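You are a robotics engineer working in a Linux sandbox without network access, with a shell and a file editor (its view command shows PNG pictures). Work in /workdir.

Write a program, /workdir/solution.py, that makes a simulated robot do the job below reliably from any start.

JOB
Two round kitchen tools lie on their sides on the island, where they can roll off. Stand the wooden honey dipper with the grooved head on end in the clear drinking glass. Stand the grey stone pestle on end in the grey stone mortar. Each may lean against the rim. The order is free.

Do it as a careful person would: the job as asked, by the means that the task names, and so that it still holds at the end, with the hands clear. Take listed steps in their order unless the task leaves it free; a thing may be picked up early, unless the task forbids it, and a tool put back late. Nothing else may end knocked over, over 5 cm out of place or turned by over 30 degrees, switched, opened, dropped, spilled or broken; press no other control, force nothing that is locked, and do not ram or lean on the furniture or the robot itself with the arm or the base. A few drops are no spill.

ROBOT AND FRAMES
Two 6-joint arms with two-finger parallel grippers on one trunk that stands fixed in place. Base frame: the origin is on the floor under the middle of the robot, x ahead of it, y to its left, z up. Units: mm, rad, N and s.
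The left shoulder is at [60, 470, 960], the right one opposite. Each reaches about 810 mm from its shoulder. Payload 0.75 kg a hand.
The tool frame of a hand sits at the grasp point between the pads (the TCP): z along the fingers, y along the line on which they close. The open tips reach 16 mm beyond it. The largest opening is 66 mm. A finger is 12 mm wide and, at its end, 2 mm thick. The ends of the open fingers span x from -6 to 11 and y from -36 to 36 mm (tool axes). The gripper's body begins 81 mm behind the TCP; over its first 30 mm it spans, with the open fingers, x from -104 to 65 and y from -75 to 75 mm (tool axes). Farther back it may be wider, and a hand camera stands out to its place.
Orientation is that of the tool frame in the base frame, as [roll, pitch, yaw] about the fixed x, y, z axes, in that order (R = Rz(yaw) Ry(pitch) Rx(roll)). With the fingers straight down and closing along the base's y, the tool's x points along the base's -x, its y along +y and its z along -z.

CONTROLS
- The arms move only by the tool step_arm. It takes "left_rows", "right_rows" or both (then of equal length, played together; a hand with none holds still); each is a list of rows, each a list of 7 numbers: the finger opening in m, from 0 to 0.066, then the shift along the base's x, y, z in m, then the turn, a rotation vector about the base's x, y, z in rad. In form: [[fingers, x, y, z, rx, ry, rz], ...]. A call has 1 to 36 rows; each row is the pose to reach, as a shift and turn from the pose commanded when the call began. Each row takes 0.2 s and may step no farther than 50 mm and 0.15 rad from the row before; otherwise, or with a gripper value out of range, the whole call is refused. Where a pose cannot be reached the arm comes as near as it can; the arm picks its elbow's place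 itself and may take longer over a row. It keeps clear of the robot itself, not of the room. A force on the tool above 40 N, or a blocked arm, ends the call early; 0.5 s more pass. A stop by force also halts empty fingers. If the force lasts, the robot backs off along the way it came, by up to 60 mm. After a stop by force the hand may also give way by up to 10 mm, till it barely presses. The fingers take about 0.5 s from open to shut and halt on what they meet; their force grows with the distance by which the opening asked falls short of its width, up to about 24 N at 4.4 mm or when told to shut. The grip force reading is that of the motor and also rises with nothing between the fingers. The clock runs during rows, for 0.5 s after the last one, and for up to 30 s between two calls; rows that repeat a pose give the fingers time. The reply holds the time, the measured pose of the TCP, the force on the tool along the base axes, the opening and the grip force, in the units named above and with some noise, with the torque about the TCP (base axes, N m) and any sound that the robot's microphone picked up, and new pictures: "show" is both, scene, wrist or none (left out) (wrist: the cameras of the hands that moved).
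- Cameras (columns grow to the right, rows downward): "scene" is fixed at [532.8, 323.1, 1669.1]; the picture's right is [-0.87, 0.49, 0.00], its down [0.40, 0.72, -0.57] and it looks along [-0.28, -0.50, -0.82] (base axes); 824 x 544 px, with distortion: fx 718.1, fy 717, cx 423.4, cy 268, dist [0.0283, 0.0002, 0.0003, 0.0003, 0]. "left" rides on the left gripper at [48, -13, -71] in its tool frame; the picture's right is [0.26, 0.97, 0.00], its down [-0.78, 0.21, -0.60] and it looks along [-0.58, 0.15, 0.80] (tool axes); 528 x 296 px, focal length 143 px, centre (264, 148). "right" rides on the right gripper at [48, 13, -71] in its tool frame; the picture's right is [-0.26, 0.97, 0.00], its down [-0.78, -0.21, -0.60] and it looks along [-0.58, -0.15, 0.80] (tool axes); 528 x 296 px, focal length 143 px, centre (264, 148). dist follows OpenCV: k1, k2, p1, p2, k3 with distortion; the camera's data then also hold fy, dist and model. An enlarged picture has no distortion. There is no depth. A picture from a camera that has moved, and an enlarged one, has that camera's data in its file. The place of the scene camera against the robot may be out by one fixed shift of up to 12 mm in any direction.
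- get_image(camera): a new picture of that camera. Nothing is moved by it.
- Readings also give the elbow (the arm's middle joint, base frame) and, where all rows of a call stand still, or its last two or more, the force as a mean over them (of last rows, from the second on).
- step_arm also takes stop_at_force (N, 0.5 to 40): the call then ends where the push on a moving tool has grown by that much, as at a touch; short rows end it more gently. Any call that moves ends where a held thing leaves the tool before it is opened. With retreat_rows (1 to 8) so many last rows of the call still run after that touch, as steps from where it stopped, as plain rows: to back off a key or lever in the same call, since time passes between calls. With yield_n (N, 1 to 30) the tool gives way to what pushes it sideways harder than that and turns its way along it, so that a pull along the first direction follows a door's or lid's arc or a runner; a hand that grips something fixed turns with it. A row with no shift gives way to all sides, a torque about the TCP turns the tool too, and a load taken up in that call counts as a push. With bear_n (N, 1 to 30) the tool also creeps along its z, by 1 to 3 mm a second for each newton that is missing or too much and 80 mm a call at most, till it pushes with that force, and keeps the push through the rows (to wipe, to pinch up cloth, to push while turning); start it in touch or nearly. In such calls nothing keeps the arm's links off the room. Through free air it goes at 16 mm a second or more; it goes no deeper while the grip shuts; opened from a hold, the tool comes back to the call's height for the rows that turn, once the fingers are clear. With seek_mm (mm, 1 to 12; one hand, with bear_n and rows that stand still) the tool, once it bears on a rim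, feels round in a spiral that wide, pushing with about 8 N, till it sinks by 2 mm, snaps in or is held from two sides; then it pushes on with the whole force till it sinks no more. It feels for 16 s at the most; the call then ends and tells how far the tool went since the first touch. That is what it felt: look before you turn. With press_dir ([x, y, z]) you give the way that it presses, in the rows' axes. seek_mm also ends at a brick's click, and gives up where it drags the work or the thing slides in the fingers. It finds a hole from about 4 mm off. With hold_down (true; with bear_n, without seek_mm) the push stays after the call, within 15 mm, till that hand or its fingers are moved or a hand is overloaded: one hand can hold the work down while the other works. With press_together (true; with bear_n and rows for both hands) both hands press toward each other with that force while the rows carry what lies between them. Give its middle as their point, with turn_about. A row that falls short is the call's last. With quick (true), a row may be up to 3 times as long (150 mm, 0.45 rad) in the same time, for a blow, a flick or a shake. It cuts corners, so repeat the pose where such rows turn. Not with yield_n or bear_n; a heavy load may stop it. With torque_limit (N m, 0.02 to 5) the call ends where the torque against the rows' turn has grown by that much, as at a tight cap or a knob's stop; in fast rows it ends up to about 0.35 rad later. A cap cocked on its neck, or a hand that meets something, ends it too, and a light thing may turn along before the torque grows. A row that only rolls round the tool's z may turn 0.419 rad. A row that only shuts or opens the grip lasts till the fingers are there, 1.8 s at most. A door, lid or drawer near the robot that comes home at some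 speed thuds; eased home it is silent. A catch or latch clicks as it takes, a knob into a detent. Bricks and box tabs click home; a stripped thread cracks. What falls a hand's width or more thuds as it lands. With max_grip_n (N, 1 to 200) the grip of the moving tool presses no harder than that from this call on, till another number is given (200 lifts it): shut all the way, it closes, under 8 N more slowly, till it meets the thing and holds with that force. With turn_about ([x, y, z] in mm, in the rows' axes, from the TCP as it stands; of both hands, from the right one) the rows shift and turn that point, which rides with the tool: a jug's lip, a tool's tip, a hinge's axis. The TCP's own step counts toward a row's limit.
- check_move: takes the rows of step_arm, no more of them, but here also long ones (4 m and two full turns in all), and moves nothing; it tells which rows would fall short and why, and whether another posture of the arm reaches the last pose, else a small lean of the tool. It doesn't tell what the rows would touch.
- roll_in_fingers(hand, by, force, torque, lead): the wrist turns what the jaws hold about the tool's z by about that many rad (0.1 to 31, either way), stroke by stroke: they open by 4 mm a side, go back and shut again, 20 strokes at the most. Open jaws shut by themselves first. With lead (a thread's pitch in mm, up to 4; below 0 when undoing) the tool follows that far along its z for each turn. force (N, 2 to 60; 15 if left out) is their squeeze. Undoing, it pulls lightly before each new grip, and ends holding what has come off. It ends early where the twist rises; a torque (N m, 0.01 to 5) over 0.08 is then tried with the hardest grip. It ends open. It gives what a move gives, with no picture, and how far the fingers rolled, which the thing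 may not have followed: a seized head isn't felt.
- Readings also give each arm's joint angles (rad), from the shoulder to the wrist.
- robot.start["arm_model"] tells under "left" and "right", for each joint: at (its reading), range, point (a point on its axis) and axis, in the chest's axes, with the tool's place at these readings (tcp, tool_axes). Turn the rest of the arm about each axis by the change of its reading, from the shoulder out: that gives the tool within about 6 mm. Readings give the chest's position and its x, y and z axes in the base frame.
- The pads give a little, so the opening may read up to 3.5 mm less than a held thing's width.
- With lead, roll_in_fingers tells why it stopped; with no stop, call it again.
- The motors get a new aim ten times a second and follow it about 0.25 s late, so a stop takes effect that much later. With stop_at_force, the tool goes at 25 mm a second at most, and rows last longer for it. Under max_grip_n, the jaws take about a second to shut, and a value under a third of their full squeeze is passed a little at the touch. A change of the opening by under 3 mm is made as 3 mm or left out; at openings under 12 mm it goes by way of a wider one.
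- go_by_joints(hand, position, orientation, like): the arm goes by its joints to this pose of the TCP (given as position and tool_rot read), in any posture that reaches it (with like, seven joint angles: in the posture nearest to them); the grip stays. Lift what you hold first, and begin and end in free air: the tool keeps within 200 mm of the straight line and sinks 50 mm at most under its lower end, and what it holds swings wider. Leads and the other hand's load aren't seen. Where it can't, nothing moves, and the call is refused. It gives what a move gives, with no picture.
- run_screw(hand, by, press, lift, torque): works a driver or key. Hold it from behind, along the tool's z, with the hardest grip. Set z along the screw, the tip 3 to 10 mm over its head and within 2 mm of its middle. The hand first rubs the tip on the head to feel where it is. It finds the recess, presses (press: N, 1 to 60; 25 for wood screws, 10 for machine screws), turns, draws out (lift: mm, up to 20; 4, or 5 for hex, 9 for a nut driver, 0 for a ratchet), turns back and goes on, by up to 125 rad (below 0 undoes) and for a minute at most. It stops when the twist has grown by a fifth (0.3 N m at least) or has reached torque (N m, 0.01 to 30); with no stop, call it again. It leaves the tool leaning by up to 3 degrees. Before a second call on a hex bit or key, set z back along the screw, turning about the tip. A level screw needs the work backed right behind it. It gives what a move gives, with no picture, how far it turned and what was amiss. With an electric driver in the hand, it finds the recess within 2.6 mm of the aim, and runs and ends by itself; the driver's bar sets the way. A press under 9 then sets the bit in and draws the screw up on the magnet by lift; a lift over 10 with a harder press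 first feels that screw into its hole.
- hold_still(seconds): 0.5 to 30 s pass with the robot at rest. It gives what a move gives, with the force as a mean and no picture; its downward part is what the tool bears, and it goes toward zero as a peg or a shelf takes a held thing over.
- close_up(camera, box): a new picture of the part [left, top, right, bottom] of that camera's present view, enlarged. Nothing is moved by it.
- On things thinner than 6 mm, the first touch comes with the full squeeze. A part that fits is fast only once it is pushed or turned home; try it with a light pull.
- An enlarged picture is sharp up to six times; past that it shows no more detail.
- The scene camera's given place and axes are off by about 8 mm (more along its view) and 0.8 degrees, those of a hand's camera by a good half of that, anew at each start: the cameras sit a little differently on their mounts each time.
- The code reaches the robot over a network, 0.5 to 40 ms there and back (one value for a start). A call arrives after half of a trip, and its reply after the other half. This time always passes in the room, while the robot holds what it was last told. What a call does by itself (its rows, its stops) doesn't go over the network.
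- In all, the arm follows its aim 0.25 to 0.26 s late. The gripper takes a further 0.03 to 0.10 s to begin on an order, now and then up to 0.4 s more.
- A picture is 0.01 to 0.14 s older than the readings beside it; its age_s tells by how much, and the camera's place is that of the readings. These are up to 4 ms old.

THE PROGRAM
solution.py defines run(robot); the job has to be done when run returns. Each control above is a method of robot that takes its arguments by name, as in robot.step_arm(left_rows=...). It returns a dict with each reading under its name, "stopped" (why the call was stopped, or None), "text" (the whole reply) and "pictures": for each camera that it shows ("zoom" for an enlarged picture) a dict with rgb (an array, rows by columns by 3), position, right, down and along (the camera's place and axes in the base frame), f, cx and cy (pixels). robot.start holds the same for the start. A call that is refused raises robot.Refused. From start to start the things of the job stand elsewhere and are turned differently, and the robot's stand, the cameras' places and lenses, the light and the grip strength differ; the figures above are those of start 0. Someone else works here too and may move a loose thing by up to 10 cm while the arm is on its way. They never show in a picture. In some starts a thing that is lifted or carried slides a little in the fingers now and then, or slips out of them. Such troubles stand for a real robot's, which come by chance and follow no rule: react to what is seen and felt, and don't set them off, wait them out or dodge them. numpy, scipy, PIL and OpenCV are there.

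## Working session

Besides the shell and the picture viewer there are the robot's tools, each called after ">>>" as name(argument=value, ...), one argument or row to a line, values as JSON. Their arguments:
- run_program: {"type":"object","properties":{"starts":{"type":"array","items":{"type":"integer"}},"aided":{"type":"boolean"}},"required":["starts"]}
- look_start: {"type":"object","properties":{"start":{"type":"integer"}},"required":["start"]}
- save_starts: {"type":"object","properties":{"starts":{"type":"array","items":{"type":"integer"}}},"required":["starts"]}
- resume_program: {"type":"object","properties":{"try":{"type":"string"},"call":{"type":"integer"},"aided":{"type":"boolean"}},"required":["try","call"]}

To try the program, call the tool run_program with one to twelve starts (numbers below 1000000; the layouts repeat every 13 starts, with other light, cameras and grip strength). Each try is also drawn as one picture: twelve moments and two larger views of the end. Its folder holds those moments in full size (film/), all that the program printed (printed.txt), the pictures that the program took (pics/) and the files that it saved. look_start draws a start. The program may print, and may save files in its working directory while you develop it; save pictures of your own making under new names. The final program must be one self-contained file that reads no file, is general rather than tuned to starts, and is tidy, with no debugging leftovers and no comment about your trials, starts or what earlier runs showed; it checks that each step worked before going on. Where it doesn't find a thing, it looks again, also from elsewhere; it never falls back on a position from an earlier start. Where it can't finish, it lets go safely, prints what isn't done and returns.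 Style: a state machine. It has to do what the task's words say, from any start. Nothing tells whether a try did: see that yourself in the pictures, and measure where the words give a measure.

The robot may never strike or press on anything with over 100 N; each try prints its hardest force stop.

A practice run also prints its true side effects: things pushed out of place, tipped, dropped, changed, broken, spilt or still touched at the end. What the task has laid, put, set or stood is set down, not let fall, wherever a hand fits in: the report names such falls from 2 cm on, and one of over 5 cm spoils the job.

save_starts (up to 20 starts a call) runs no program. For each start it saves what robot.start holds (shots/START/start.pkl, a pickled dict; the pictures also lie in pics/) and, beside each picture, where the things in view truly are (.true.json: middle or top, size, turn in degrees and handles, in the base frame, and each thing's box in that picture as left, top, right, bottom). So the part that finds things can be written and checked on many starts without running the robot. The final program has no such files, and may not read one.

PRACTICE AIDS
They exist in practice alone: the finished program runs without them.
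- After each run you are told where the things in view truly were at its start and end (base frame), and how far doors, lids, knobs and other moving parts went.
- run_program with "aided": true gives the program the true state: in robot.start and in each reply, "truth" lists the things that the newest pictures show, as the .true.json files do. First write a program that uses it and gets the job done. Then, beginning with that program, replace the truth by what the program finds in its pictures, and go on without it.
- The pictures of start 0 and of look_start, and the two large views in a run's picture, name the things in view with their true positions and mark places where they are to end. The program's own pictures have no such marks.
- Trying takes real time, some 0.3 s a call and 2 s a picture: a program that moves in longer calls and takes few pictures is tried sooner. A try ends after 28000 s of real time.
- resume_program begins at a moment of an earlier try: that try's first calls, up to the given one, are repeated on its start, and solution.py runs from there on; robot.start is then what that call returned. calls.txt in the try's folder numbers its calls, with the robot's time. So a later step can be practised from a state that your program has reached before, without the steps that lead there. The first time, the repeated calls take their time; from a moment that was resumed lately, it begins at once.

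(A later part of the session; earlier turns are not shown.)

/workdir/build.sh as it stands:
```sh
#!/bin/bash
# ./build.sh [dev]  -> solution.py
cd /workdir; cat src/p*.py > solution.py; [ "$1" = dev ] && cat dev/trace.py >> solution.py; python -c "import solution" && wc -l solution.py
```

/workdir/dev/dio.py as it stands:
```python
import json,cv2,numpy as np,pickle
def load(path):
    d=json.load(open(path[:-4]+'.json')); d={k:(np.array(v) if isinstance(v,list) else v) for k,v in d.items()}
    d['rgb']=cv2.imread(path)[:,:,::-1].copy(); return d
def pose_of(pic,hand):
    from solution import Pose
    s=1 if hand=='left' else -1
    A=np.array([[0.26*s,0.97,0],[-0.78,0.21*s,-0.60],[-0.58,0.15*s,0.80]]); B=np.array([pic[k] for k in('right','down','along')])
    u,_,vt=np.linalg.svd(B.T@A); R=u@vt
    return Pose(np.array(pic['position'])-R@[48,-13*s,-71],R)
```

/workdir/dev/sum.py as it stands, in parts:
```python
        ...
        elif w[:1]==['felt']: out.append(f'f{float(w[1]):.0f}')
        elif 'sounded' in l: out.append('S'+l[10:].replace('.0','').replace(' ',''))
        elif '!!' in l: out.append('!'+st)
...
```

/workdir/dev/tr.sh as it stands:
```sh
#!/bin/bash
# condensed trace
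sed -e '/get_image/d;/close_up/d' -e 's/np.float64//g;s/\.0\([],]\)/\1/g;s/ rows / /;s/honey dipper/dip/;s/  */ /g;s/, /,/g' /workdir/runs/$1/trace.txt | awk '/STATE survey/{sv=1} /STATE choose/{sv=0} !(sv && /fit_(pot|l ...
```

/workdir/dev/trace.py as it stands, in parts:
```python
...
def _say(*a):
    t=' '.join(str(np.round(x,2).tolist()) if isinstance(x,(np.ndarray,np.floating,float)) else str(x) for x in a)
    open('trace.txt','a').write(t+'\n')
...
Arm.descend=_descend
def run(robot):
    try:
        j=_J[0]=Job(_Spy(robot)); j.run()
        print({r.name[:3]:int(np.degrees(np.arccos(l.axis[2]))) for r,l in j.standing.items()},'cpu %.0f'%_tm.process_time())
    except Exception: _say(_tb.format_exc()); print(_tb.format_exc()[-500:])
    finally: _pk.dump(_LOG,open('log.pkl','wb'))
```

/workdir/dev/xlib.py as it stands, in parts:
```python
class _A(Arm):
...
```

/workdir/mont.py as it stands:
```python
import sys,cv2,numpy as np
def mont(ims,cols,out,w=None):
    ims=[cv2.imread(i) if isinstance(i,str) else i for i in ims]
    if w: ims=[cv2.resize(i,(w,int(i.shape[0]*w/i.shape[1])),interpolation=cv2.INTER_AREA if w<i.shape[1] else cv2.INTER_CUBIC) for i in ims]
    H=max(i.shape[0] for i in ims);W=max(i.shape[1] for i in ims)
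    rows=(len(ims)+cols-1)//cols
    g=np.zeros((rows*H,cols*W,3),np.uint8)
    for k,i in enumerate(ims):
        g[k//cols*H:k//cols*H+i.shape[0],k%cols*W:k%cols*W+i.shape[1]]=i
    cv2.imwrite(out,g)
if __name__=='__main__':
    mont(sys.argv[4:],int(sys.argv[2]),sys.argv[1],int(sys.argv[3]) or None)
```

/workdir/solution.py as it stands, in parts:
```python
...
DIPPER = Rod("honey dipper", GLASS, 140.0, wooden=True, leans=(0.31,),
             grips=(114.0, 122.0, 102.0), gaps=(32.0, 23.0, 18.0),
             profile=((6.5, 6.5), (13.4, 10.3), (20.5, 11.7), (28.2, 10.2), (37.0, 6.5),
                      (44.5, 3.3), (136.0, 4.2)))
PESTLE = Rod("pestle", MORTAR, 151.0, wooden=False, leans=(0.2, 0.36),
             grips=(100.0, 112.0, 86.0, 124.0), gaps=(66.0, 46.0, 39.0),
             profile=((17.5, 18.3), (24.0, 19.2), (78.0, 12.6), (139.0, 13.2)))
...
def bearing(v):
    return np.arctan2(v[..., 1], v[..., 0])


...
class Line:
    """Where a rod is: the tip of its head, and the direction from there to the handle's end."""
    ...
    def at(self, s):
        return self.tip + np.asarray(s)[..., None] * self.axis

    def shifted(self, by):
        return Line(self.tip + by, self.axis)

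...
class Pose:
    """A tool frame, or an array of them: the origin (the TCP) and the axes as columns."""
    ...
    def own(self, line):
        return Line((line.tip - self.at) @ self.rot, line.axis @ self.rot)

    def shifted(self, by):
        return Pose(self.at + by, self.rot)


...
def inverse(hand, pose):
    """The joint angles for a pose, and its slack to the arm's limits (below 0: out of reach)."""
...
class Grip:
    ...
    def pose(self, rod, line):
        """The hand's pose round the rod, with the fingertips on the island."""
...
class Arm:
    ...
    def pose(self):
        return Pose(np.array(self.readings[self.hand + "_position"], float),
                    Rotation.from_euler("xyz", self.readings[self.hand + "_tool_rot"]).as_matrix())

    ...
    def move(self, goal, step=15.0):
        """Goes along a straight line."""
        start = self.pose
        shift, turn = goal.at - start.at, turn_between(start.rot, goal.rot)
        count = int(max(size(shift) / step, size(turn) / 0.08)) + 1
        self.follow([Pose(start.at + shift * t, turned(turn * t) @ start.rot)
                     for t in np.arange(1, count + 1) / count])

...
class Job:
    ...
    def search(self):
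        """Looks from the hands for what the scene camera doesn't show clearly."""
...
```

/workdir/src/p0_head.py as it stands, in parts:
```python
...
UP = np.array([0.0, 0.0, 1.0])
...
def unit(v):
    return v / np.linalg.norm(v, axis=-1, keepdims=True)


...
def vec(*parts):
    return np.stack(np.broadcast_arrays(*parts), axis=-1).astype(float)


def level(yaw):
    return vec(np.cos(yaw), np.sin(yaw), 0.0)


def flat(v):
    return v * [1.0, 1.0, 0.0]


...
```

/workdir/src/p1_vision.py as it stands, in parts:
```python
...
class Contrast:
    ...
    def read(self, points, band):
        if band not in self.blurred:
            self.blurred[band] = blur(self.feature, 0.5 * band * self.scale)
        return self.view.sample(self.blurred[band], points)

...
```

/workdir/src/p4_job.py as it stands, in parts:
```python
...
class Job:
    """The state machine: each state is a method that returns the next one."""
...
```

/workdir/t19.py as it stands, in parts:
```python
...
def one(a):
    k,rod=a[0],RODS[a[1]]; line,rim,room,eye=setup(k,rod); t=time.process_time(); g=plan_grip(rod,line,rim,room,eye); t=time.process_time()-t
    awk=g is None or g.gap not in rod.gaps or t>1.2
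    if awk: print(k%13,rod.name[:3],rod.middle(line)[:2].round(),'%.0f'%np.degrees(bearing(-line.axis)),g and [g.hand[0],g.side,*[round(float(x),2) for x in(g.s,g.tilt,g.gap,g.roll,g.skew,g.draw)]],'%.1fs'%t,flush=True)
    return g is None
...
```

```bash
cd /workdir && python - <<'EOF'
s=open('dev/trace.py').read()
s=s.replace("def run(robot):\n    try:","""_rel=Job.release
def _true(j,tag):
    r=j.robot.close_up(camera='scene',box=[100,100,800,544]); T={t['name']:t for t in r.get('truth') or []}
    p,m=T.get(j.rod.name),T.get('mortar') or _TR.get('mortar')
    if not p or j.rod.wooden: return
    th=np.radians(p['tilt']-90); ax=UP*np.cos(th)-level(np.radians(p['yaw']))*np.sin(th); h=np.array(p['centre'])-ax*55.5-vec(*m['centre'][:2],924); d=unit(flat(ax))
    _say('  TRUE',tag,'off %.0f side %.0f z %.1f lean %.0f'%(h@d,np.cross(d,h)[2],h[2],np.degrees(th)))
def _release(self):
    if not self.rod.wooden: _true(self,'before')
    r=_rel(self)
    if not self.rod.wooden: _true(self,'after')
    return r
_release.__name__='release'; Job.release=_release
def run(robot):
    try:""")
open('dev/trace.py','w').write(s)
s=open('dev/sum.py').read()
s=s.replace("        elif 'sounded' in l","        elif 'TRUE' in l: out.append(f'<o{w[3]},{w[5]} z{w[7]} l{w[9]}>')\n        elif 'sounded' in l")
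open('dev/sum.py','w').write(s)
EOF
sed -i 's/^    if awk: print/    if g is None: print/' t19.py; time python t19.py; ./build.sh dev
```

```text
11 pes [ 571. -190.] -171 None 1.4s
11 pes [ 597. -181.] -173 None 1.3s
5 pes [ 458. -120.] 74 None 1.3s
11 pes [ 567. -182.] -162 None 1.3s
4 780
1569 solution.py
real	2m26.113s
user	4m46.405s
sys	0m0.344s
```

>>> run_program(
  starts=[102,109,68,71,72,73,74,75,76,77,78,79],
  aided=true,
)

```text
start 102: the program ran to its end; ended at 128 s after 77 calls; force stops 0; side effects: none; picture: runs/024_start102/film.png
truly, at the start (base frame, mm): honey dipper middle [368.0, -36.0, 912.0], turned -57.0 degrees; tumbler top [509.0, -59.0, 912.0], turned 88.0 degrees; pestle middle [504.0, -203.0, 919.0], turned -173.0 degrees; mortar top [547.0, -323.0, 924.0], turned 101.0 degrees; mortar middle [547.0, -323.0, 945.0], turned 101.0 degrees; tumbler middle [509.0, -59.0, 946.0], turned 88.0 degrees; parsley sprig middle [612.0, -478.0, 909.0], turned 94.0 degrees; parsley sprig middle [662.0, -435.0, 909.0], turned 86.0 degrees; piece of bread middle [699.0, -56.0, 980.0]
truly, at the end (base frame, mm): honey dipper middle [534.0, -55.0, 978.0], turned -173.0 degrees; tumbler top [509.0, -59.0, 912.0], turned 88.0 degrees; pestle middle [594.0, -186.0, 919.0], turned -174.0 degrees; mortar top [547.0, -323.0, 924.0], turned 101.0 degrees; mortar middle [547.0, -323.0, 945.0], turned 101.0 degrees; parsley sprig middle [612.0, -478.0, 909.0], turned 94.0 degrees
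aim: the pestle is not under the hand
NOT DONE: the pestle is not seen standing in the mortar (no room or reach to take it).
The honey dipper stands in the glass.
{'hon': 20} cpu 30

start 109: the program ran to its end; ended at 212 s after 138 calls; force stops 0; side effects: none; picture: runs/024_start109/film.png
truly, at the start (base frame, mm): honey dipper middle [385.0, -18.0, 912.0], turned -40.0 degrees; tumbler top [414.0, 127.0, 912.0], turned -53.0 degrees; pestle middle [379.0, -175.0, 919.0], turned 64.0 degrees; mortar top [526.0, -177.0, 924.0], turned 5.0 degrees; tumbler middle [414.0, 127.0, 946.0], turned -53.0 degrees; mortar middle [526.0, -177.0, 945.0], turned 5.0 degrees; piece of bread middle [649.0, -56.0, 980.0]; piece of bread middle [664.0, -24.0, 974.0]; piece of bread middle [664.0, -92.0, 971.0]
truly, at the end (base frame, mm): honey dipper middle [428.0, 110.0, 977.0], turned 129.0 degrees; tumbler top [414.0, 127.0, 912.0], turned -53.0 degrees; pestle middle [545.0, -146.0, 996.0], turned -120.0 degrees; parsley sprig middle [562.0, -478.0, 909.0], turned 94.0 degrees; tumbler middle [414.0, 127.0, 946.0], turned -53.0 degrees; parsley sprig middle [612.0, -435.0, 909.0], turned 86.0 degrees; mortar middle [526.0, -177.0, 945.0], turned 5.0 degrees
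The pestle stands in the mortar.
The honey dipper stands in the glass.
{'pes': 35, 'hon': 25} cpu 36

start 68: the program ran to its end; ended at 182 s after 129 calls; force stops 0; side effects: none; picture: runs/024_start68/film.png
truly, at the start (base frame, mm): honey dipper middle [390.0, -23.0, 912.0], turned 75.0 degrees; tumbler top [508.0, 120.0, 912.0], turned 24.0 degrees; pestle middle [332.0, -272.0, 919.0], turned -32.0 degrees; mortar top [521.0, -172.0, 924.0], turned 58.0 degrees; mortar middle [521.0, -172.0, 945.0], turned 58.0 degrees; tumbler middle [508.0, 120.0, 946.0], turned 24.0 degrees; piece of bread middle [649.0, -56.0, 980.0]; piece of bread middle [664.0, -92.0, 971.0]; piece of bread middle [659.0, -85.0, 953.0]; piece of bread middle [649.0, -41.0, 950.0]; piece of bread middle [673.0, -75.0, 968.0]; piece of bread middle [664.0, -24.0, 974.0]; piece of bread middle [684.0, -104.0, 956.0]; piece of bread middle [655.0, -16.0, 950.0]; piece of bread middle [687.0, -49.0, 981.0]; piece of bread middle [702.0, -95.0, 968.0]
truly, at the end (base frame, mm): honey dipper middle [479.0, 106.0, 978.0], turned 30.0 degrees; tumbler top [508.0, 120.0, 912.0], turned 24.0 degrees; pestle middle [540.0, -142.0, 994.0], turned -115.0 degrees; parsley sprig middle [562.0, -478.0, 909.0], turned 94.0 degrees; parsley sprig middle [612.0, -435.0, 909.0], turned 86.0 degrees
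The pestle stands in the mortar.
The honey dipper stands in the glass.
{'pes': 40, 'hon': 16} cpu 25

start 71: the program ran to its end; ended at 167 s after 122 calls; force stops 0; side effects: none; picture: runs/024_start71/film.png
truly, at the start (base frame, mm): honey dipper middle [322.0, 40.0, 912.0], turned -114.0 degrees; tumbler top [460.0, 131.0, 912.0], turned 162.0 degrees; pestle middle [320.0, -180.0, 919.0], turned 69.0 degrees; tumbler middle [460.0, 131.0, 946.0], turned 162.0 degrees; mortar middle [500.0, -223.0, 945.0], turned 72.0 degrees; piece of bread middle [649.0, -5.0, 980.0]; parsley sprig middle [562.0, -428.0, 909.0], turned 94.0 degrees; piece of bread middle [664.0, 26.0, 974.0]; parsley sprig middle [612.0, -385.0, 909.0], turned 86.0 degrees; piece of bread middle [687.0, 1.0, 981.0]; piece of bread middle [691.0, 58.0, 977.0]
truly, at the end (base frame, mm): honey dipper middle [484.0, 122.0, 979.0], turned 162.0 degrees; pestle middle [465.0, -242.0, 996.0], turned 28.0 degrees; parsley sprig middle [562.0, -428.0, 909.0], turned 94.0 degrees; mortar middle [500.0, -223.0, 945.0], turned 72.0 degrees; parsley sprig middle [612.0, -385.0, 909.0], turned 86.0 degrees; tumbler middle [460.0, 131.0, 946.0], turned 162.0 degrees
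The pestle stands in the mortar.
The honey dipper stands in the glass.
{'pes': 26, 'hon': 17} cpu 24

start 72: the program ran to its end; ended at 207 s after 138 calls; force stops 0; side effects: none; picture: runs/024_start72/film.png
truly, at the start (base frame, mm): honey dipper middle [334.0, 138.0, 912.0], turned 30.0 degrees; pestle middle [364.0, -210.0, 919.0], turned 54.0 degrees; mortar top [511.0, -9.0, 924.0], turned -95.0 degrees; tumbler middle [528.0, 190.0, 946.0], turned -35.0 degrees; mortar middle [511.0, -9.0, 945.0], turned -95.0 degrees; piece of bread middle [649.0, -6.0, 980.0]; piece of bread middle [649.0, -24.0, 961.0]; piece of bread middle [664.0, -42.0, 971.0]; piece of bread middle [664.0, 26.0, 974.0]; piece of bread middle [673.0, -25.0, 968.0]; piece of bread middle [691.0, 58.0, 977.0]; piece of bread middle [683.0, 51.0, 956.0]; piece of bread middle [687.0, 1.0, 981.0]; piece of bread middle [694.0, -7.0, 964.0]; piece of bread middle [702.0, -45.0, 968.0]; piece of bread middle [709.0, 46.0, 961.0]
truly, at the end (base frame, mm): honey dipper middle [544.0, 175.0, 977.0], turned 140.0 degrees; pestle middle [476.0, -32.0, 995.0], turned 36.0 degrees; mortar top [510.0, -9.0, 924.0], turned -94.0 degrees; parsley sprig middle [562.0, -428.0, 909.0], turned 94.0 degrees; tumbler middle [528.0, 190.0, 946.0], turned -35.0 degrees; parsley sprig middle [612.0, -385.0, 909.0], turned 86.0 degrees
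The pestle stands in the mortar.
The honey dipper stands in the glass.
{'pes': 24, 'hon': 23} cpu 33

start 73: the program ran to its end; ended at 184 s after 124 calls; force stops 0; side effects: none; picture: runs/024_start73/film.png
truly, at the start (base frame, mm): honey dipper middle [357.0, 44.0, 912.0], turned 113.0 degrees; pestle middle [347.0, -105.0, 919.0], turned 19.0 degrees; mortar top [460.0, -262.0, 924.0], turned 160.0 degrees; tumbler middle [456.0, 203.0, 946.0], turned -49.0 degrees; mortar middle [460.0, -262.0, 945.0], turned 160.0 degrees; piece of bread middle [649.0, -6.0, 980.0]; piece of bread middle [664.0, 26.0, 974.0]
truly, at the end (base frame, mm): honey dipper middle [436.0, 180.0, 977.0], turned 47.0 degrees; pestle middle [438.0, -273.0, 981.0], turned 20.0 degrees; mortar top [460.0, -262.0, 924.0], turned 160.0 degrees; mortar middle [460.0, -262.0, 945.0], turned 160.0 degrees; tumbler middle [456.0, 203.0, 946.0], turned -49.0 degrees; parsley sprig middle [562.0, -428.0, 909.0], turned 94.0 degrees
set_down: stopped in row 10 (right hand): the held thing left the tool; the commanded pose is now the measured one
The pestle stands in the mortar.
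The honey dipper stands in the glass.
{'pes': 40, 'hon': 20} cpu 34

start 74: the program ran to its end; ended at 190 s after 126 calls; force stops 0; side effects: none; picture: runs/024_start74/film.png
truly, at the start (base frame, mm): honey dipper middle [406.0, -46.0, 912.0], turned -124.0 degrees; tumbler top [542.0, 172.0, 912.0], turned 173.0 degrees; pestle middle [409.0, -324.0, 919.0], turned -15.0 degrees; mortar top [556.0, -72.0, 924.0], turned -152.0 degrees; tumbler middle [542.0, 172.0, 946.0], turned 173.0 degrees; mortar middle [556.0, -72.0, 945.0], turned -152.0 degrees
truly, at the end (base frame, mm): honey dipper middle [520.0, 176.0, 970.0], turned -5.0 degrees; pestle middle [519.0, -90.0, 996.0], turned 19.0 degrees; mortar top [556.0, -72.0, 924.0], turned -152.0 degrees; parsley sprig middle [612.0, -478.0, 909.0], turned 94.0 degrees
The pestle stands in the mortar.
The honey dipper stands in the glass.
{'pes': 22, 'hon': 33} cpu 30

start 75: the program ran to its end; ended at 173 s after 132 calls; force stops 0; side effects: none; picture: runs/024_start75/film.png
truly, at the start (base frame, mm): honey dipper middle [346.0, 98.0, 912.0], turned -172.0 degrees; tumbler top [465.0, -30.0, 912.0], turned -82.0 degrees; pestle middle [344.0, -273.0, 919.0], turned 113.0 degrees; mortar top [498.0, -226.0, 924.0], turned 152.0 degrees; mortar middle [498.0, -226.0, 945.0], turned 152.0 degrees; parsley sprig middle [562.0, -478.0, 909.0], turned 94.0 degrees; parsley sprig middle [612.0, -435.0, 909.0], turned 86.0 degrees; tumbler middle [465.0, -30.0, 946.0], turned -82.0 degrees; piece of bread middle [664.0, -92.0, 971.0]; piece of bread middle [649.0, -74.0, 961.0]; piece of bread middle [649.0, -56.0, 980.0]; piece of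 bread middle [684.0, -104.0, 956.0]; piece of bread middle [673.0, -75.0, 968.0]; bunch of parsley middle [724.0, -439.0, 934.0], turned 76.0 degrees; piece of bread middle [702.0, -95.0, 968.0]; piece of bread middle [691.0, -77.0, 952.0]
truly, at the end (base frame, mm): honey dipper middle [474.0, -51.0, 978.0], turned 107.0 degrees; tumbler top [465.0, -30.0, 912.0], turned -82.0 degrees; pestle middle [479.0, -226.0, 980.0], turned 2.0 degrees; mortar top [501.0, -224.0, 924.0], turned 154.0 degrees; parsley sprig middle [562.0, -478.0, 909.0], turned 94.0 degrees; mortar middle [501.0, -224.0, 945.0], turned 154.0 degrees; parsley sprig middle [612.0, -435.0, 909.0], turned 86.0 degrees
The pestle stands in the mortar.
The honey dipper stands in the glass.
{'pes': 31, 'hon': 21} cpu 29

start 76: the program ran to its end; ended at 187 s after 122 calls; force stops 0; side effects: none; picture: runs/024_start76/film.png
truly, at the start (base frame, mm): honey dipper middle [368.0, -36.0, 912.0], turned -57.0 degrees; tumbler top [509.0, -59.0, 912.0], turned 88.0 degrees; pestle middle [504.0, -203.0, 919.0], turned -173.0 degrees; mortar top [547.0, -323.0, 924.0], turned 101.0 degrees; mortar middle [547.0, -323.0, 945.0], turned 101.0 degrees; tumbler middle [509.0, -59.0, 946.0], turned 88.0 degrees
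truly, at the end (base frame, mm): honey dipper middle [520.0, -37.0, 979.0], turned -127.0 degrees; tumbler top [509.0, -59.0, 912.0], turned 88.0 degrees; pestle middle [579.0, -306.0, 997.0], turned -136.0 degrees; mortar middle [547.0, -323.0, 945.0], turned 101.0 degrees; parsley sprig middle [612.0, -478.0, 909.0], turned 94.0 degrees
The pestle stands in the mortar.
The honey dipper stands in the glass.
{'pes': 23, 'hon': 19} cpu 33

start 77: the program ran to its end; ended at 171 s after 118 calls; force stops 0; side effects: none; picture: runs/024_start77/film.png
truly, at the start (base frame, mm): honey dipper middle [400.0, 25.0, 912.0], turned -20.0 degrees; tumbler top [484.0, 202.0, 912.0], turned 40.0 degrees; pestle middle [327.0, -296.0, 919.0], turned 58.0 degrees; mortar top [529.0, -254.0, 924.0], turned -25.0 degrees; mortar middle [529.0, -254.0, 945.0], turned -25.0 degrees; tumbler middle [484.0, 202.0, 946.0], turned 40.0 degrees; parsley sprig middle [612.0, -435.0, 909.0], turned 86.0 degrees; piece of bread middle [649.0, -55.0, 980.0]; piece of bread middle [649.0, -74.0, 961.0]; piece of bread middle [664.0, -92.0, 971.0]; piece of bread middle [664.0, -24.0, 974.0]; piece of bread middle [655.0, -53.0, 961.0]; piece of bread middle [673.0, -75.0, 968.0]; piece of bread middle [684.0, -104.0, 956.0]; piece of bread middle [691.0, 8.0, 977.0]; piece of bread middle [683.0, 1.0, 956.0]
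truly, at the end (base frame, mm): honey dipper middle [495.0, 184.0, 977.0], turned 118.0 degrees; pestle middle [496.0, -231.0, 997.0], turned -47.0 degrees; mortar top [529.0, -254.0, 924.0], turned -25.0 degrees; parsley sprig middle [562.0, -478.0, 909.0], turned 94.0 degrees; mortar middle [529.0, -254.0, 945.0], turned -25.0 degrees; tumbler middle [484.0, 202.0, 946.0], turned 40.0 degrees; parsley sprig middle [612.0, -435.0, 909.0], turned 86.0 degrees
The pestle stands in the mortar.
The honey dipper stands in the glass.
{'pes': 18, 'hon': 24} cpu 23

start 78: the program ran to its end; ended at 195 s after 131 calls; force stops 0; side effects: none; picture: runs/024_start78/film.png
truly, at the start (base frame, mm): honey dipper middle [346.0, 33.0, 912.0], turned 94.0 degrees; tumbler top [529.0, 34.0, 912.0], turned -7.0 degrees; pestle middle [391.0, -225.0, 919.0], turned 57.0 degrees; mortar top [535.0, -214.0, 924.0], turned -172.0 degrees; mortar middle [535.0, -214.0, 945.0], turned -172.0 degrees; tumbler middle [529.0, 34.0, 946.0], turned -7.0 degrees; piece of bread middle [699.0, -55.0, 980.0]; piece of bread middle [714.0, -92.0, 971.0]; piece of bread middle [709.0, -85.0, 953.0]; parsley sprig middle [612.0, -478.0, 909.0], turned 94.0 degrees; piece of bread middle [699.0, -41.0, 950.0]; piece of bread middle [705.0, -16.0, 950.0]
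truly, at the end (base frame, mm): honey dipper middle [499.0, 23.0, 978.0], turned 28.0 degrees; tumbler top [529.0, 34.0, 912.0], turned -7.0 degrees; pestle middle [569.0, -204.0, 998.0], turned -151.0 degrees; mortar top [535.0, -214.0, 924.0], turned -172.0 degrees; mortar middle [535.0, -214.0, 945.0], turned -172.0 degrees; parsley sprig middle [612.0, -478.0, 909.0], turned 94.0 degrees
The pestle stands in the mortar.
The honey dipper stands in the glass.
{'pes': 19, 'hon': 18} cpu 32

start 79: the program ran to its end; ended at 196 s after 131 calls; force stops 0; side effects: none; picture: runs/024_start79/film.png
truly, at the start (base frame, mm): honey dipper middle [312.0, 85.0, 912.0], turned -65.0 degrees; tumbler top [465.0, 162.0, 912.0], turned -35.0 degrees; pestle middle [316.0, -134.0, 919.0], turned 82.0 degrees; mortar top [514.0, -23.0, 924.0], turned -30.0 degrees; tumbler middle [465.0, 162.0, 946.0], turned -35.0 degrees; mortar middle [514.0, -23.0, 945.0], turned -30.0 degrees; piece of bread middle [649.0, -5.0, 980.0]; piece of bread middle [649.0, 9.0, 950.0]; piece of bread middle [655.0, 34.0, 950.0]; piece of bread middle [664.0, 26.0, 974.0]; piece of bread middle [664.0, -42.0, 971.0]; piece of bread middle [659.0, -35.0, 953.0]; piece of bread middle [673.0, -25.0, 968.0]; piece of bread middle [691.0, 58.0, 977.0]; piece of bread middle [683.0, 51.0, 956.0]; piece of bread middle [687.0, 1.0, 981.0]
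truly, at the end (base frame, mm): honey dipper middle [477.0, 143.0, 978.0], turned 124.0 degrees; tumbler top [465.0, 162.0, 912.0], turned -35.0 degrees; pestle middle [487.0, -53.0, 994.0], turned 41.0 degrees; mortar top [514.0, -23.0, 924.0], turned -29.0 degrees; parsley sprig middle [562.0, -428.0, 909.0], turned 94.0 degrees; tumbler middle [465.0, 162.0, 946.0], turned -35.0 degrees; parsley sprig middle [612.0, -385.0, 909.0], turned 86.0 degrees
The pestle stands in the mortar.
The honey dipper stands in the glass.
{'pes': 30, 'hon': 21} cpu 33
```

```bash
cd /workdir && python dev/sum.py 024
```

```text
102 !aim |hon lat0/.93 f-1 s117t16/0.93 L11[-1,-10,6] L17[0,-15,9] L17[-1,-11,10] S[-4,11,-10] rel(touch)
109 |pes lat-1/.93 f-2 s107t28/0.93 L16[-2,-2,-3] L17[-2,-1,-3] S[1,2,4] <o-57,1 z20.5 l-22> rel(touch) <o-57,1 z20.5 l-22> |hon lat2/.92 f-3 s126t16/0.91 L23[4,-0,-5] L23[5,0,-6] S[2,0,5] rel(touch)
68 |pes lat2/.93 f-2 s104t33/0.93 L21[-5,14,6] L11[-5,13,5] L12[-6,12,5] S[-1,-3,-4] <o-61,5 z21.0 l-28> rel(touch) <o-61,5 z21.0 l-28> |hon lat0/.92 f4 s130t14/0.92 L14[0,7,-1] L14[-2,6,-6] S[2,2,7] rel(touch)
71 |pes lat-0/.94 f-2 s103t72/0.77 L14[3,-4,-1] L23[-1,-8,2] S[-2,-2,-3] <o20,0 z20.8 l20> rel(touch) <o19,0 z20.5 l22> |hon lat-0/.91 f-0 s124t5/0.9 L16[3,3,-2] L17[5,3,-1] S[-0,-0,-0] rel(touch)
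72 |pes lat-1/.93 f3 s106t27/0.91 L5[2,7,0] L14[1,8,-1] L14[1,8,-5] S[2,-2,6] <o17,-1 z21.1 l26> rel(touch) <o17,-1 z21.1 l26> |hon lat-2/.86 f-0 s118t26/0.93 L19[4,-8,3] L19[5,-9,3] S[-0,1,-2] rel(touch)
73 |pes lat-1/.92 f1 s100t68/0.87 L7[5,6,-0] L1[10,8,0] S[1,0,1] !set_down |hon lat-2/.92 f-3 s125t6/0.9 L18[-3,8,-4] L20[-5,10,-5] S[2,-2,5] rel(touch)
74 |pes lat1/.91 f-4 s108t35/0.91 L8[-9,1,-2] L5[-10,2,-1] S[1,-1,3] <o23,4 z30.2 l21> rel(touch) <o19,5 z20.9 l23> SEARCH |hon lat-1/.92 f-5 s112t6/0.92 L25[0,-11,-3] L20[2,-12,-1] L7[-3,-1,3] S[-2,4,-4] rel(touch)
75 |pes lat-2/.93 f4 s100t40/0.86 L5[-18,4,0] L18[-8,3,-1] L23[17,6,2] L11[23,10,3] L15[19,7,4] S[11,0,18] <o-4,-19 z29.6 l58> rel(touch) <o-20,1 z19.6 l49> |hon lat1/.92 f1 s121t7/0.92 L21[7,-8,8] L21[4,-6,4] S[-3,1,-4] rel(touch)
76 |pes lat-1/.95 f3 s98t1/0.87 L13[3,5,5] L13[10,7,23] S[-8,-4,-22] <o-54,10 z20.8 l-20> rel(touch) <o-54,10 z20.8 l-20> |hon lat1/.93 f-1 s118t18/0.92 L16[-1,5,7] L17[-1,5,7] S[-4,1,-8] rel(touch)
77 |pes lat3/.93 f6 s107t30/0.93 L13[1,5,-10] L11[1,5,-9] S[2,-4,10] <o23,8 z20.9 l17> rel(touch) <o22,8 z20.2 l18> |hon lat-2/.92 f1 s126t17/0.91 L23[1,-0,5] L23[1,1,4] S[-1,3,-4] rel(free)
78 |pes lat0/.94 f5 s106t32/0.89 L5[2,-4,-2] L12[2,-3,-1] L13[3,-3,-1] S[0,1,2] <o-50,8 z20.6 l-16> rel(touch) <o-50,8 z20.6 l-16> |hon lat1/.93 f5 s125t15/0.93 L18[-1,5,-3] L18[-1,2,-8] S[1,3,8] rel(touch)
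79 |pes lat-1/.92 f4 s104t57/0.88 L17[5,8,5] L15[4,7,5] S[-1,-3,-4] <o15,5 z22.5 l27> rel(touch) <o15,5 z20.5 l27> |hon lat-0/.92 f2 s129t15/0.92 L22[2,0,-0] L21[3,1,0] S[-0,-0,-1] rel(touch)
```

```bash
cd /workdir; dev/tr.sh 024_start73 120 | awk '/STATE lift/{p=1} /STATE survey/{if(p)exit} p' | grep -v "r 3 \[0,-\?0,-\?0,-5\]\|resid\|fit_pot"; echo; dev/tr.sh 024_start75 120 | awk '/STATE lift/{p=1} /STATE survey/{if(p)exit} p' | grep -v "r 3 \[0,-\?0,-\?0,-5\]\|resid\|fit_pot"
```

```text
STATE lift pestle bias [-7,2,0]
 30 t 46.9 r 3 [0,0,1,30] -> [319,-113.9,924.9] F [-1.2,0.3,-13.4] op 25.2 
 31 t 49.5 r 10 [0,43,1,96] -> [364.8,-107.9,1022.1] F [-3.3,-2.4,-12.7] op 24.9 
 fit 9 fit_held pestle [387,-100,1009] yaw 20 lean 49 s 100 z0 -1 tilt 68 sup 0.87 err [-4,5,-4]
STATE carry pestle bias [-7,2,0]
 33 t 57.6 r 36 [0,61,-122,128] -> [431.1,-225.8,1149.2] F [-1.2,1.4,-13.2] op 24.9 
 34 t 61.7 r 18 [0,33,-29,-31] -> [457.9,-258.9,1133.4] F [-15.5,-7.3,-15.1] op 24.9 
STATE line_up pestle bias [-7,2,0]
 fit 10 fit_held pestle [457,-260,1108] yaw 21 lean 12 s 100 z0 -1 tilt 75 sup 0.7 err [7,5,2]
 hangoff [0,0,0] 3.0
 fit 12 fit_hanging pestle [455,-259,1107] yaw 36 lean 7 s 100 z0 -1 tilt 69 sup 0.92 err [5,6,-0]
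STATE lower pestle bias [-7,2,0]
 37 t 64.7 r 3 [0,-5,-4,-8] -> [460.2,-259.9,1115.1] F [17.3,10.1,6.3] op 24.9 
 38 t 66.4 r 6 [0,-1,-0,-36] -> [457.7,-261.3,1080.5] F [16.9,9.5,4.8] op 24.9 
 39 t 68.0 r 5 [0,4,3,-40] -> [457.1,-261.1,1055.8] F [2.1,0.9,4.1] op 24.9 
 fit 13 fit_held pestle [452,-264,1035] yaw 18 lean 6 s 95 z0 -2 tilt 68 sup 0.7 err [3,3,6]
 hangoff [7,3,0] 5.0
 fit 15 fit_hanging pestle [459,-259,1029] yaw 103 lean 1 s 101 z0 2 tilt 63 sup 0.85 err [10,8,0]
STATE sound pestle bias [-7,2,0]
 49 t 78.4 r 1 [0,0,0,4] -> [458,-260.5,1025.8] F [-6.7,-4,-0.5] op 24.9 
 50 t 79.7 r 4 [0,-1,-1,32] -> [456.8,-261.5,1034.9] F [4,1.9,-9.6] op 24.9 
 sounded [1,0,1]
STATE set_down pestle bias [-7,2,0]
 51 t 82.7 r 10 [0,-44,-16,-3] -> [415.5,-278.1,1046] F [-1,-1.8,0] op 0.0 l; the commanded pose is now the measured one
 !! Setback('stopped in row 10 (right hand): the held thing left the tool; the commanded pose is now the measured one')
STATE recover pestle bias [-7,2,0]
 52 t 83.4 r 1 [0,0,0,7] -> [414.3,-278.8,1047.8] F [-6.5,-4.8,-9] op 0.0 
 53 t 84.1 r 1 [0,0,0,2] -> [414.5,-278.5,1049.7] F [-5.4,-4.8,-9.2] op 0.0 
 54 t 85.4 r 2 [66,0,0,0] -> [415,-277.7,1051.8] F [-7.9,-4.1,-7.9] op 66.1 

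STATE lift pestle bias [3,12,0]
 23 t 31.9 r 3 [0,0,-0,15] -> [356,-299,926.5] F [1.6,-0.1,-11.9] op 26.2 
 24 t 34.4 r 10 [0,43,0,87] -> [400.3,-298.6,1024.5] F [-14.1,-1.8,-8.5] op 26.1 
 fit 9 fit_held pestle [390,-274,1022] yaw 114 lean 79 s 100 z0 -0 tilt 40 sup 0.86 err [2,0,6]
STATE carry pestle bias [3,12,0]
 26 t 42.5 r 34 [0,112,78,123] -> [521.5,-214.5,1123.8] F [19.6,12.8,6.1] op 26.1 
STATE line_up pestle bias [3,12,0]
 fit 10 fit_held pestle [536,-210,1102] yaw 15 lean 43 s 103 z0 0 tilt 84 sup 0.69 err [1,2,6]
 hangoff [-3,5,0] 7.0
 fit 12 fit_hanging pestle [516,-208,1097] yaw 57 lean 5 s 100 z0 -2 tilt 57 sup 0.71 err [-18,4,0]
 29 t 46.5 r 8 [0,-23,-13,-6] -> [494.2,-230.4,1134.9] F [4.8,2.1,3.5] op 26.1 
 fit 13 fit_held pestle [494,-231,1099] yaw -158 lean 13 s 108 z0 8 tilt 32 sup 0.37 err [-18,-4,-11]
 hangoff [6,3,0] 6.0
 fit 15 fit_hanging pestle [504,-224,1109] yaw 24 lean 18 s 102 z0 3 tilt 63 sup 0.74 err [-8,3,-1]
 32 t 50.2 r 6 [0,-9,2,3] -> [482.9,-230.1,1138.5] F [-12.9,-10.4,-13.3] op 26.1 
 fit 16 fit_held pestle [497,-226,1117] yaw 15 lean 42 s 102 z0 0 tilt 87 sup 0.74 err [-1,4,5]
 hangoff [25,4,0] 23.0
 fit 18 fit_hanging pestle [515,-223,1114] yaw 20 lean 23 s 110 z0 7 tilt 74 sup 0.79 err [17,6,2]
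 35 t 54.1 r 7 [0,-16,-4,-1] -> [466.3,-232.5,1139.2] F [-13.8,-8.9,-14.5] op 26.1 
 fit 19 fit_held pestle [477,-227,1123] yaw 21 lean 43 s 96 z0 -0 tilt 75 sup 0.64 err [1,8,12]
 hangoff [31,8,0] 31.0
 fit 21 fit_hanging pestle [499,-225,1114] yaw 0 lean 11 s 106 z0 9 tilt 73 sup 0.79 err [23,10,3]
STATE lower pestle bias [3,12,0]
 38 t 57.1 r 3 [0,-13,1,-14] -> [459.3,-229.5,1110.5] F [16.9,11.4,6] op 26.1 
 39 t 58.8 r 6 [0,1,-0,-32] -> [458.1,-228.9,1078.8] F [16,11.2,3] op 26.1 
 40 t 60.3 r 5 [0,6,-2,-40] -> [460,-231.8,1057.7] F [-0.4,1.8,3.9] op 26.1 
 fit 22 fit_held pestle [469,-230,1031] yaw 12 lean 26 s 104 z0 -0 tilt 88 sup 0.41 err [-1,4,2]
 hangoff [26,3,0] 25.0
 fit 24 fit_hanging pestle [489,-227,1033] yaw 20 lean 15 s 107 z0 5 tilt 77 sup 0.82 err [19,7,4]
STATE sound pestle bias [3,12,0]
 56 t 77.4 r 1 [0,0,0,6] -> [463.4,-234.1,1003.4] F [-5,-4.8,0.6] op 26.1 
 57 t 78.7 r 4 [0,-0,-0,33] -> [461.2,-234.4,1011.4] F [-0.5,-0.7,-11.4] op 26.0 
 sounded [11,0,18]
STATE set_down pestle bias [3,12,0]
 58 t 81.2 r 10 [0,-43,4,-3] -> [423.9,-231.7,1017.8] F [17.2,7.2,-0.4] op 26.0 
 59 t 82.1 r 2 [0,-3,1,-1] -> [420.4,-231.3,1017.1] F [14.4,7.2,-1.5] op 26.0 
 60 t 83.2 r 3 [0,1,1,-20] -> [418,-230,1012.7] F [0.5,-3,4.9] op 26.0 
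 67 t 90.7 r 1 [0,0,0,8] -> [417.6,-225.9,1001] F [-7.3,-3.2,9.7] op 26.0 
 TRUE before off -4 side -19 z 29.6 lean 58
STATE release pestle bias [3,12,0]
 69 t 92.7 r 3 [31,0,0,0] -> [418.1,-225.6,1002.2] F [0.7,2,2.6] op 30.9 
 70 t 93.8 r 2 [44,0,0,0] -> [418.9,-225.7,1003] F [3.4,2.1,4.3] op 43.6 
 71 t 96.1 r 9 [44,-34,-11,88] -> [384.2,-239,1060.9] F [3.2,1.1,-8.1] op 43.9 
 72 t 97.4 r 4 [44,-0,0,39] -> [385.2,-237.8,1102.1] F [1.7,1.6,-8.7] op 43.9 
 TRUE after off -20 side 1 z 19.6 lean 49
```

```bash
cd /workdir && python mont.py m.png 6 300 $(ls runs/024_start73/fit*_h*.jpg | head -5) $(ls runs/024_start73/fit*_standing.jpg | head -1) $(ls runs/024_start75/fit*_h*.jpg | head -12)
```

```text
(no output)
```

View /workdir/m.png

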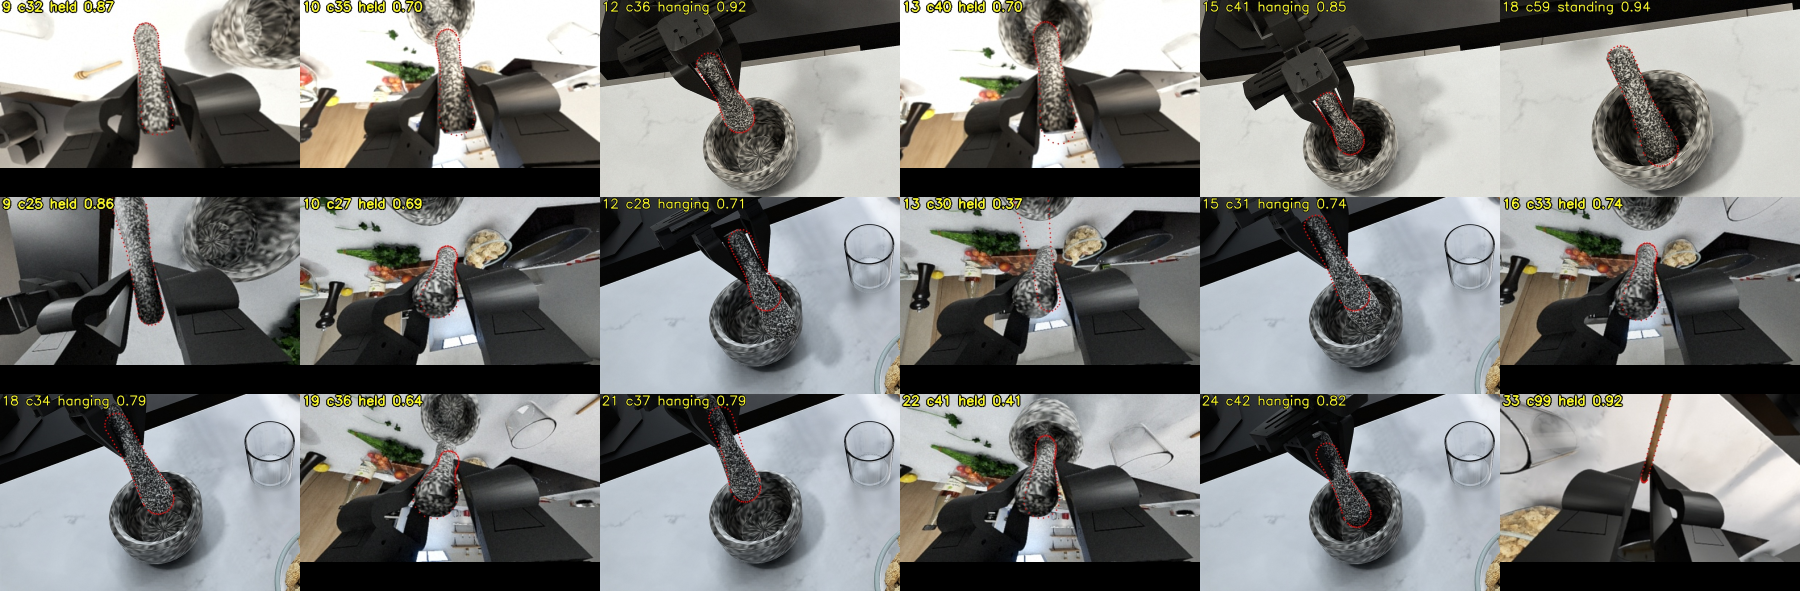

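```bash
cd /workdir && cat > /tmp/x.py <<'EOF'
def run(robot):
    a=_A(robot,'right')
    def sh(tag):
        r=robot.close_up(camera='scene',box=[100,100,800,544]); T={t['name']:t for t in r['truth']}
        p,m=T['pestle'],vec(460,-262,924); th=np.radians(p['tilt']-90)
        ax=UP*np.cos(th)-level(np.radians(p['yaw']))*np.sin(th); L=Line(np.array(p['centre'])-ax*75.5,ax); o=a.pose.own(L); s=o.gripped_at
        print(tag,'head',(L.at(20)-m).round(),'lean %.0f s %.0f'%(np.degrees(th),s),'at pads',o.at(s).round(),'tilt %.0f'%np.degrees(np.arctan2(-o.axis[2],-o.axis[0])),a.opening,a.readings['right_force'])
    sh(0); p0=a.pose; a.sides=np.sign(inverse('right',p0.shifted(UP*5))[0]-inverse('right',p0)[0])
    for k in range(1,7):
        a.move(p0.shifted(vec(-42,-16,6)*k/6),5.); sh(k)
EOF
cat src/p*.py dev/xlib.py /tmp/x.py > solution.py
```

```text
(no output)
```

>>> resume_program(
  try="024_start73",
  call=50,
  aided=true,
)

```text
start 73: the program crashed; ended at 87 s after 12 calls; force stops 0; side effects: none; picture: runs/025_start73/film.png
truly, at the start (base frame, mm): honey dipper middle [357.0, 44.0, 912.0], turned 113.0 degrees; pestle middle [347.0, -105.0, 919.0], turned 19.0 degrees; mortar top [460.0, -262.0, 924.0], turned 160.0 degrees; tumbler middle [456.0, 203.0, 946.0], turned -49.0 degrees; mortar middle [460.0, -262.0, 945.0], turned 160.0 degrees; piece of bread middle [649.0, -6.0, 980.0]; piece of bread middle [664.0, 26.0, 974.0]
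truly, at the end (base frame, mm): honey dipper middle [357.0, 44.0, 912.0], turned 113.0 degrees; tumbler top [456.0, 203.0, 912.0], turned -49.0 degrees; pestle middle [440.0, -275.0, 981.0], turned 29.0 degrees; mortar top [460.0, -262.0, 924.0], turned 160.0 degrees; mortar middle [460.0, -262.0, 945.0], turned 160.0 degrees; parsley sprig middle [562.0, -428.0, 909.0], turned 94.0 degrees; parsley sprig middle [612.0, -385.0, 909.0], turned 86.0 degrees; bunch of parsley middle [724.0, -389.0, 934.0], turned 76.0 degrees; piece of bread middle [649.0, -6.0, 980.0]; piece of bread middle [702.0, -45.0, 968.0]; tumbler middle [456.0, 203.0, 946.0], turned -49.0 degrees; piece of bread middle [716.0, -30.0, 982.0]; piece of bread middle [687.0, 1.0, 981.0]; piece of bread middle [664.0, 26.0, 974.0]; glass bowl of bread middle [706.0, 4.0, 946.0], turned -90.0 degrees; piece of bread middle [743.0, -15.0, 975.0]
0 head [-2. -2. 29.] lean 10 s 99 at pads [14. -2. -3.] tilt 73 24.9 [4.5, 1.8, -10.5]
1 head [-7. -4. 34.] lean 10 s 100 at pads [14. -2. -4.] tilt 72 24.9 [16.8, 6.9, 0.3]
2 head [-20.  -7.  31.] lean 9 s 99 at pads [14. -2. -4.] tilt 72 24.9 [16.4, 8.2, 2.0]
3 head [-23.  -8.  33.] lean 10 s 100 at pads [14. -2. -3.] tilt 73 24.9 [14.7, 9.6, 1.0]
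4 head [-25. -10.  35.] lean 15 s 99 at pads [15. -2. -3.] tilt 78 24.9 [15.9, 7.6, -0.3]
5 head [-21.  -8.  40.] lean 25 s 98 at pads [17. -2. -1.] tilt 87 24.9 [17.5, 8.7, 3.3]
Traceback (most recent call last):
  File "solution.py", line 1533, in run
    a.move(p0.shifted(vec(-42,-16,6)*k/6),5.); sh(k)
    ~~~~~~^^^^^^^^^^^^^^^^^^^^^^^^^^^^^^^^^^^
  File "solution.py", line 981, in move
    self.follow([Pose(start.at + shift * t, turned(turn * t) @ start.rot)
    ~~~~~~~~~~~^^^^^^^^^^^^^^^^^^^^^^^^^^^^^^^^^^^^^^^^^^^^^^^^^^^^^^^^^^
  File "solution.py", line 961, in follow
    self.play(self.past_friction(poses + poses[-1:]))
    ~~~~~~~~~^^^^^^^^^^^^^^^^^^^^^^^^^^^^^^^^^^^^^^^^
  File "solution.py", line 973, in play
    raise Setback(self.readings["stopped"])
<run_path>.Setback: stopped in row 3 (right hand): the held thing left the tool; the commanded pose is now the measured one
```

```bash
cd /workdir && ./build.sh >/dev/null; cat > t28.py <<'EOF'
import glob,re,pickle,os,numpy as np
from solution import *
out=[]
for run in sorted(glob.glob('runs/01[5-7]_*')+glob.glob('runs/024_*')):
    T=open(run+'/trace.txt').read().split('\n'); LOG=pickle.load(open(run+'/log.pkl','rb'))
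    pics=[p for p in sorted(glob.glob(run+'/pics/*.png'),key=lambda p:int(os.path.basename(p).split('_')[0])) if not os.path.basename(p).startswith('000')]
    k=-1; tr={}; n=0; pose=None
    for l in T:
        w=l.split()
        if l.startswith('STATE'): st=w[1]; bias=np.array(eval(re.search(r'bias (\[.*\])',l)[1]))
        elif len(w)>1 and w[0].isdigit():
            name,kw,r=LOG[int(w[0])-1]
            if name=='step_arm':
                h='left' if 'left_rows' in kw else 'right'; pose=Pose(np.array(r[h+'_position'],float),Rotation.from_euler('xyz',r[h+'_tool_rot']).as_matrix()); op=r[h+'_opening']
            else:
                k+=1; tr.update({t['name']:t for t in r.get('truth') or [] if 'centre' in t})
        elif 'fit_pot' in l:
            m=re.search(r'(\[.*?\]) sup (\S+) err (\[.*\])',l)
            if m and float(m[2])>.55: rim=np.array(eval(m[1])); rimerr=np.array(eval(m[3]))
        elif 'fit_held' in l or 'fit_hanging' in l:
            m=re.search(r'(pestle|dipper) (\[.*?\]) yaw (\S+) lean (\d+) s (\d+) z0 (\S+) tilt (\S+) sup (\S+)',l); rod=PESTLE if m[1]=='pestle' else DIPPER
            ax=lambda yaw,th: UP*np.cos(th)-level(np.radians(yaw))*np.sin(th)
            a=ax(float(m[3]),np.radians(float(m[4]))); fit=Line(np.array(eval(m[2]))-a*rod.length/2,a)
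            t=tr[rod.name]
            out.append(dict(run=run,st=st,kind=w[2],rod=rod.name,pic=pics[k],pose=(pose.at,pose.rot),hand=h,op=op,fit=(fit.tip,fit.axis),sup=float(m[8]),t=t,bias=bias,rim=rim,rimerr=rimerr,pot=tr.get('mortar' if rod is PESTLE else 'tumbler')))
pickle.dump(out,open('dev/holds.pkl','wb'))
for o in out:
    if o['kind']=='fit_held' and o['run'].endswith(('24_start109','24_start68')): print(o['rod'],o['st'],o['t'],np.degrees(np.arccos(o['fit'][1][2])).round(),np.degrees(bearing(-o['fit'][1])).round())
EOF
python t28.py | cut -c1-260
```

```text
pestle lift {'name': 'pestle', 'centre': [401.0, -171.0, 1023.0], 'size': [151.0, 39.0, 39.0], 'yaw': 63.0, 'tilt': 1, 'foot_top_z': [1003.0, 1044.0], 'handles': [[387.0, -197.0, 1020.0]]} 88.0 64.0
pestle line_up {'name': 'pestle', 'centre': [533.0, -164.0, 1104.0], 'size': [151.0, 39.0, 39.0], 'yaw': -127.0, 'tilt': 74, 'foot_top_z': [1025.0, 1183.0], 'handles': [[540.0, -155.0, 1132.0]]} 21.0 -125.0
pestle lower {'name': 'pestle', 'centre': [532.0, -163.0, 1027.0], 'size': [151.0, 39.0, 39.0], 'yaw': -126.0, 'tilt': 74, 'foot_top_z': [948.0, 1106.0], 'handles': [[539.0, -152.0, 1054.0]]} 21.0 -125.0
honey dipper lift {'name': 'honey dipper', 'centre': [410.0, -19.0, 1013.0], 'size': [140.0, 24.0, 24.0], 'yaw': -40.0, 'tilt': 1, 'foot_top_z': [1001.0, 1026.0]} 93.0 -41.0
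honey dipper line_up {'name': 'honey dipper', 'centre': [425.0, 122.0, 1110.0], 'size': [140.0, 24.0, 24.0], 'yaw': 128.0, 'tilt': 72, 'foot_top_z': [1039.0, 1180.0]} 23.0 124.0
honey dipper lower {'name': 'honey dipper', 'centre': [426.0, 115.0, 1012.0], 'size': [140.0, 24.0, 24.0], 'yaw': 129.0, 'tilt': 71, 'foot_top_z': [942.0, 1082.0]} 24.0 125.0
pestle lift {'name': 'pestle', 'centre': [372.0, -271.0, 1020.0], 'size': [151.0, 39.0, 39.0], 'yaw': -31.0, 'tilt': 1, 'foot_top_z': [999.0, 1041.0], 'handles': [[346.0, -255.0, 1017.0]]} 85.0 -31.0
pestle line_up {'name': 'pestle', 'centre': [523.0, -155.0, 1088.0], 'size': [151.0, 39.0, 39.0], 'yaw': -117.0, 'tilt': 70, 'foot_top_z': [1010.0, 1166.0], 'handles': [[530.0, -143.0, 1115.0]]} 21.0 -122.0
pestle line_up {'name': 'pestle', 'centre': [521.0, -169.0, 1103.0], 'size': [151.0, 39.0, 39.0], 'yaw': -109.0, 'tilt': 80, 'foot_top_z': [1024.0, 1181.0], 'handles': [[525.0, -161.0, 1131.0]]} 11.0 -122.0
pestle lower {'name': 'pestle', 'centre': [522.0, -168.0, 1024.0], 'size': [151.0, 39.0, 39.0], 'yaw': -109.0, 'tilt': 81, 'foot_top_z': [946.0, 1102.0], 'handles': [[526.0, -160.0, 1053.0]]} 12.0 -122.0
honey dipper lift {'name': 'honey dipper', 'centre': [412.0, -19.0, 1025.0], 'size': [140.0, 24.0, 24.0], 'yaw': 74.0, 'tilt': 1, 'foot_top_z': [1012.0, 1038.0]} 95.0 74.0
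honey dipper line_up {'name': 'honey dipper', 'centre': [498.0, 118.0, 1084.0], 'size': [140.0, 24.0, 24.0], 'yaw': 28.0, 'tilt': 106, 'foot_top_z': [1013.0, 1155.0]} 13.0 35.0
honey dipper lower {'name': 'honey dipper', 'centre': [495.0, 117.0, 1020.0], 'size': [140.0, 24.0, 24.0], 'yaw': 28.0, 'tilt': 106, 'foot_top_z': [949.0, 1091.0]} 12.0 34.0
```

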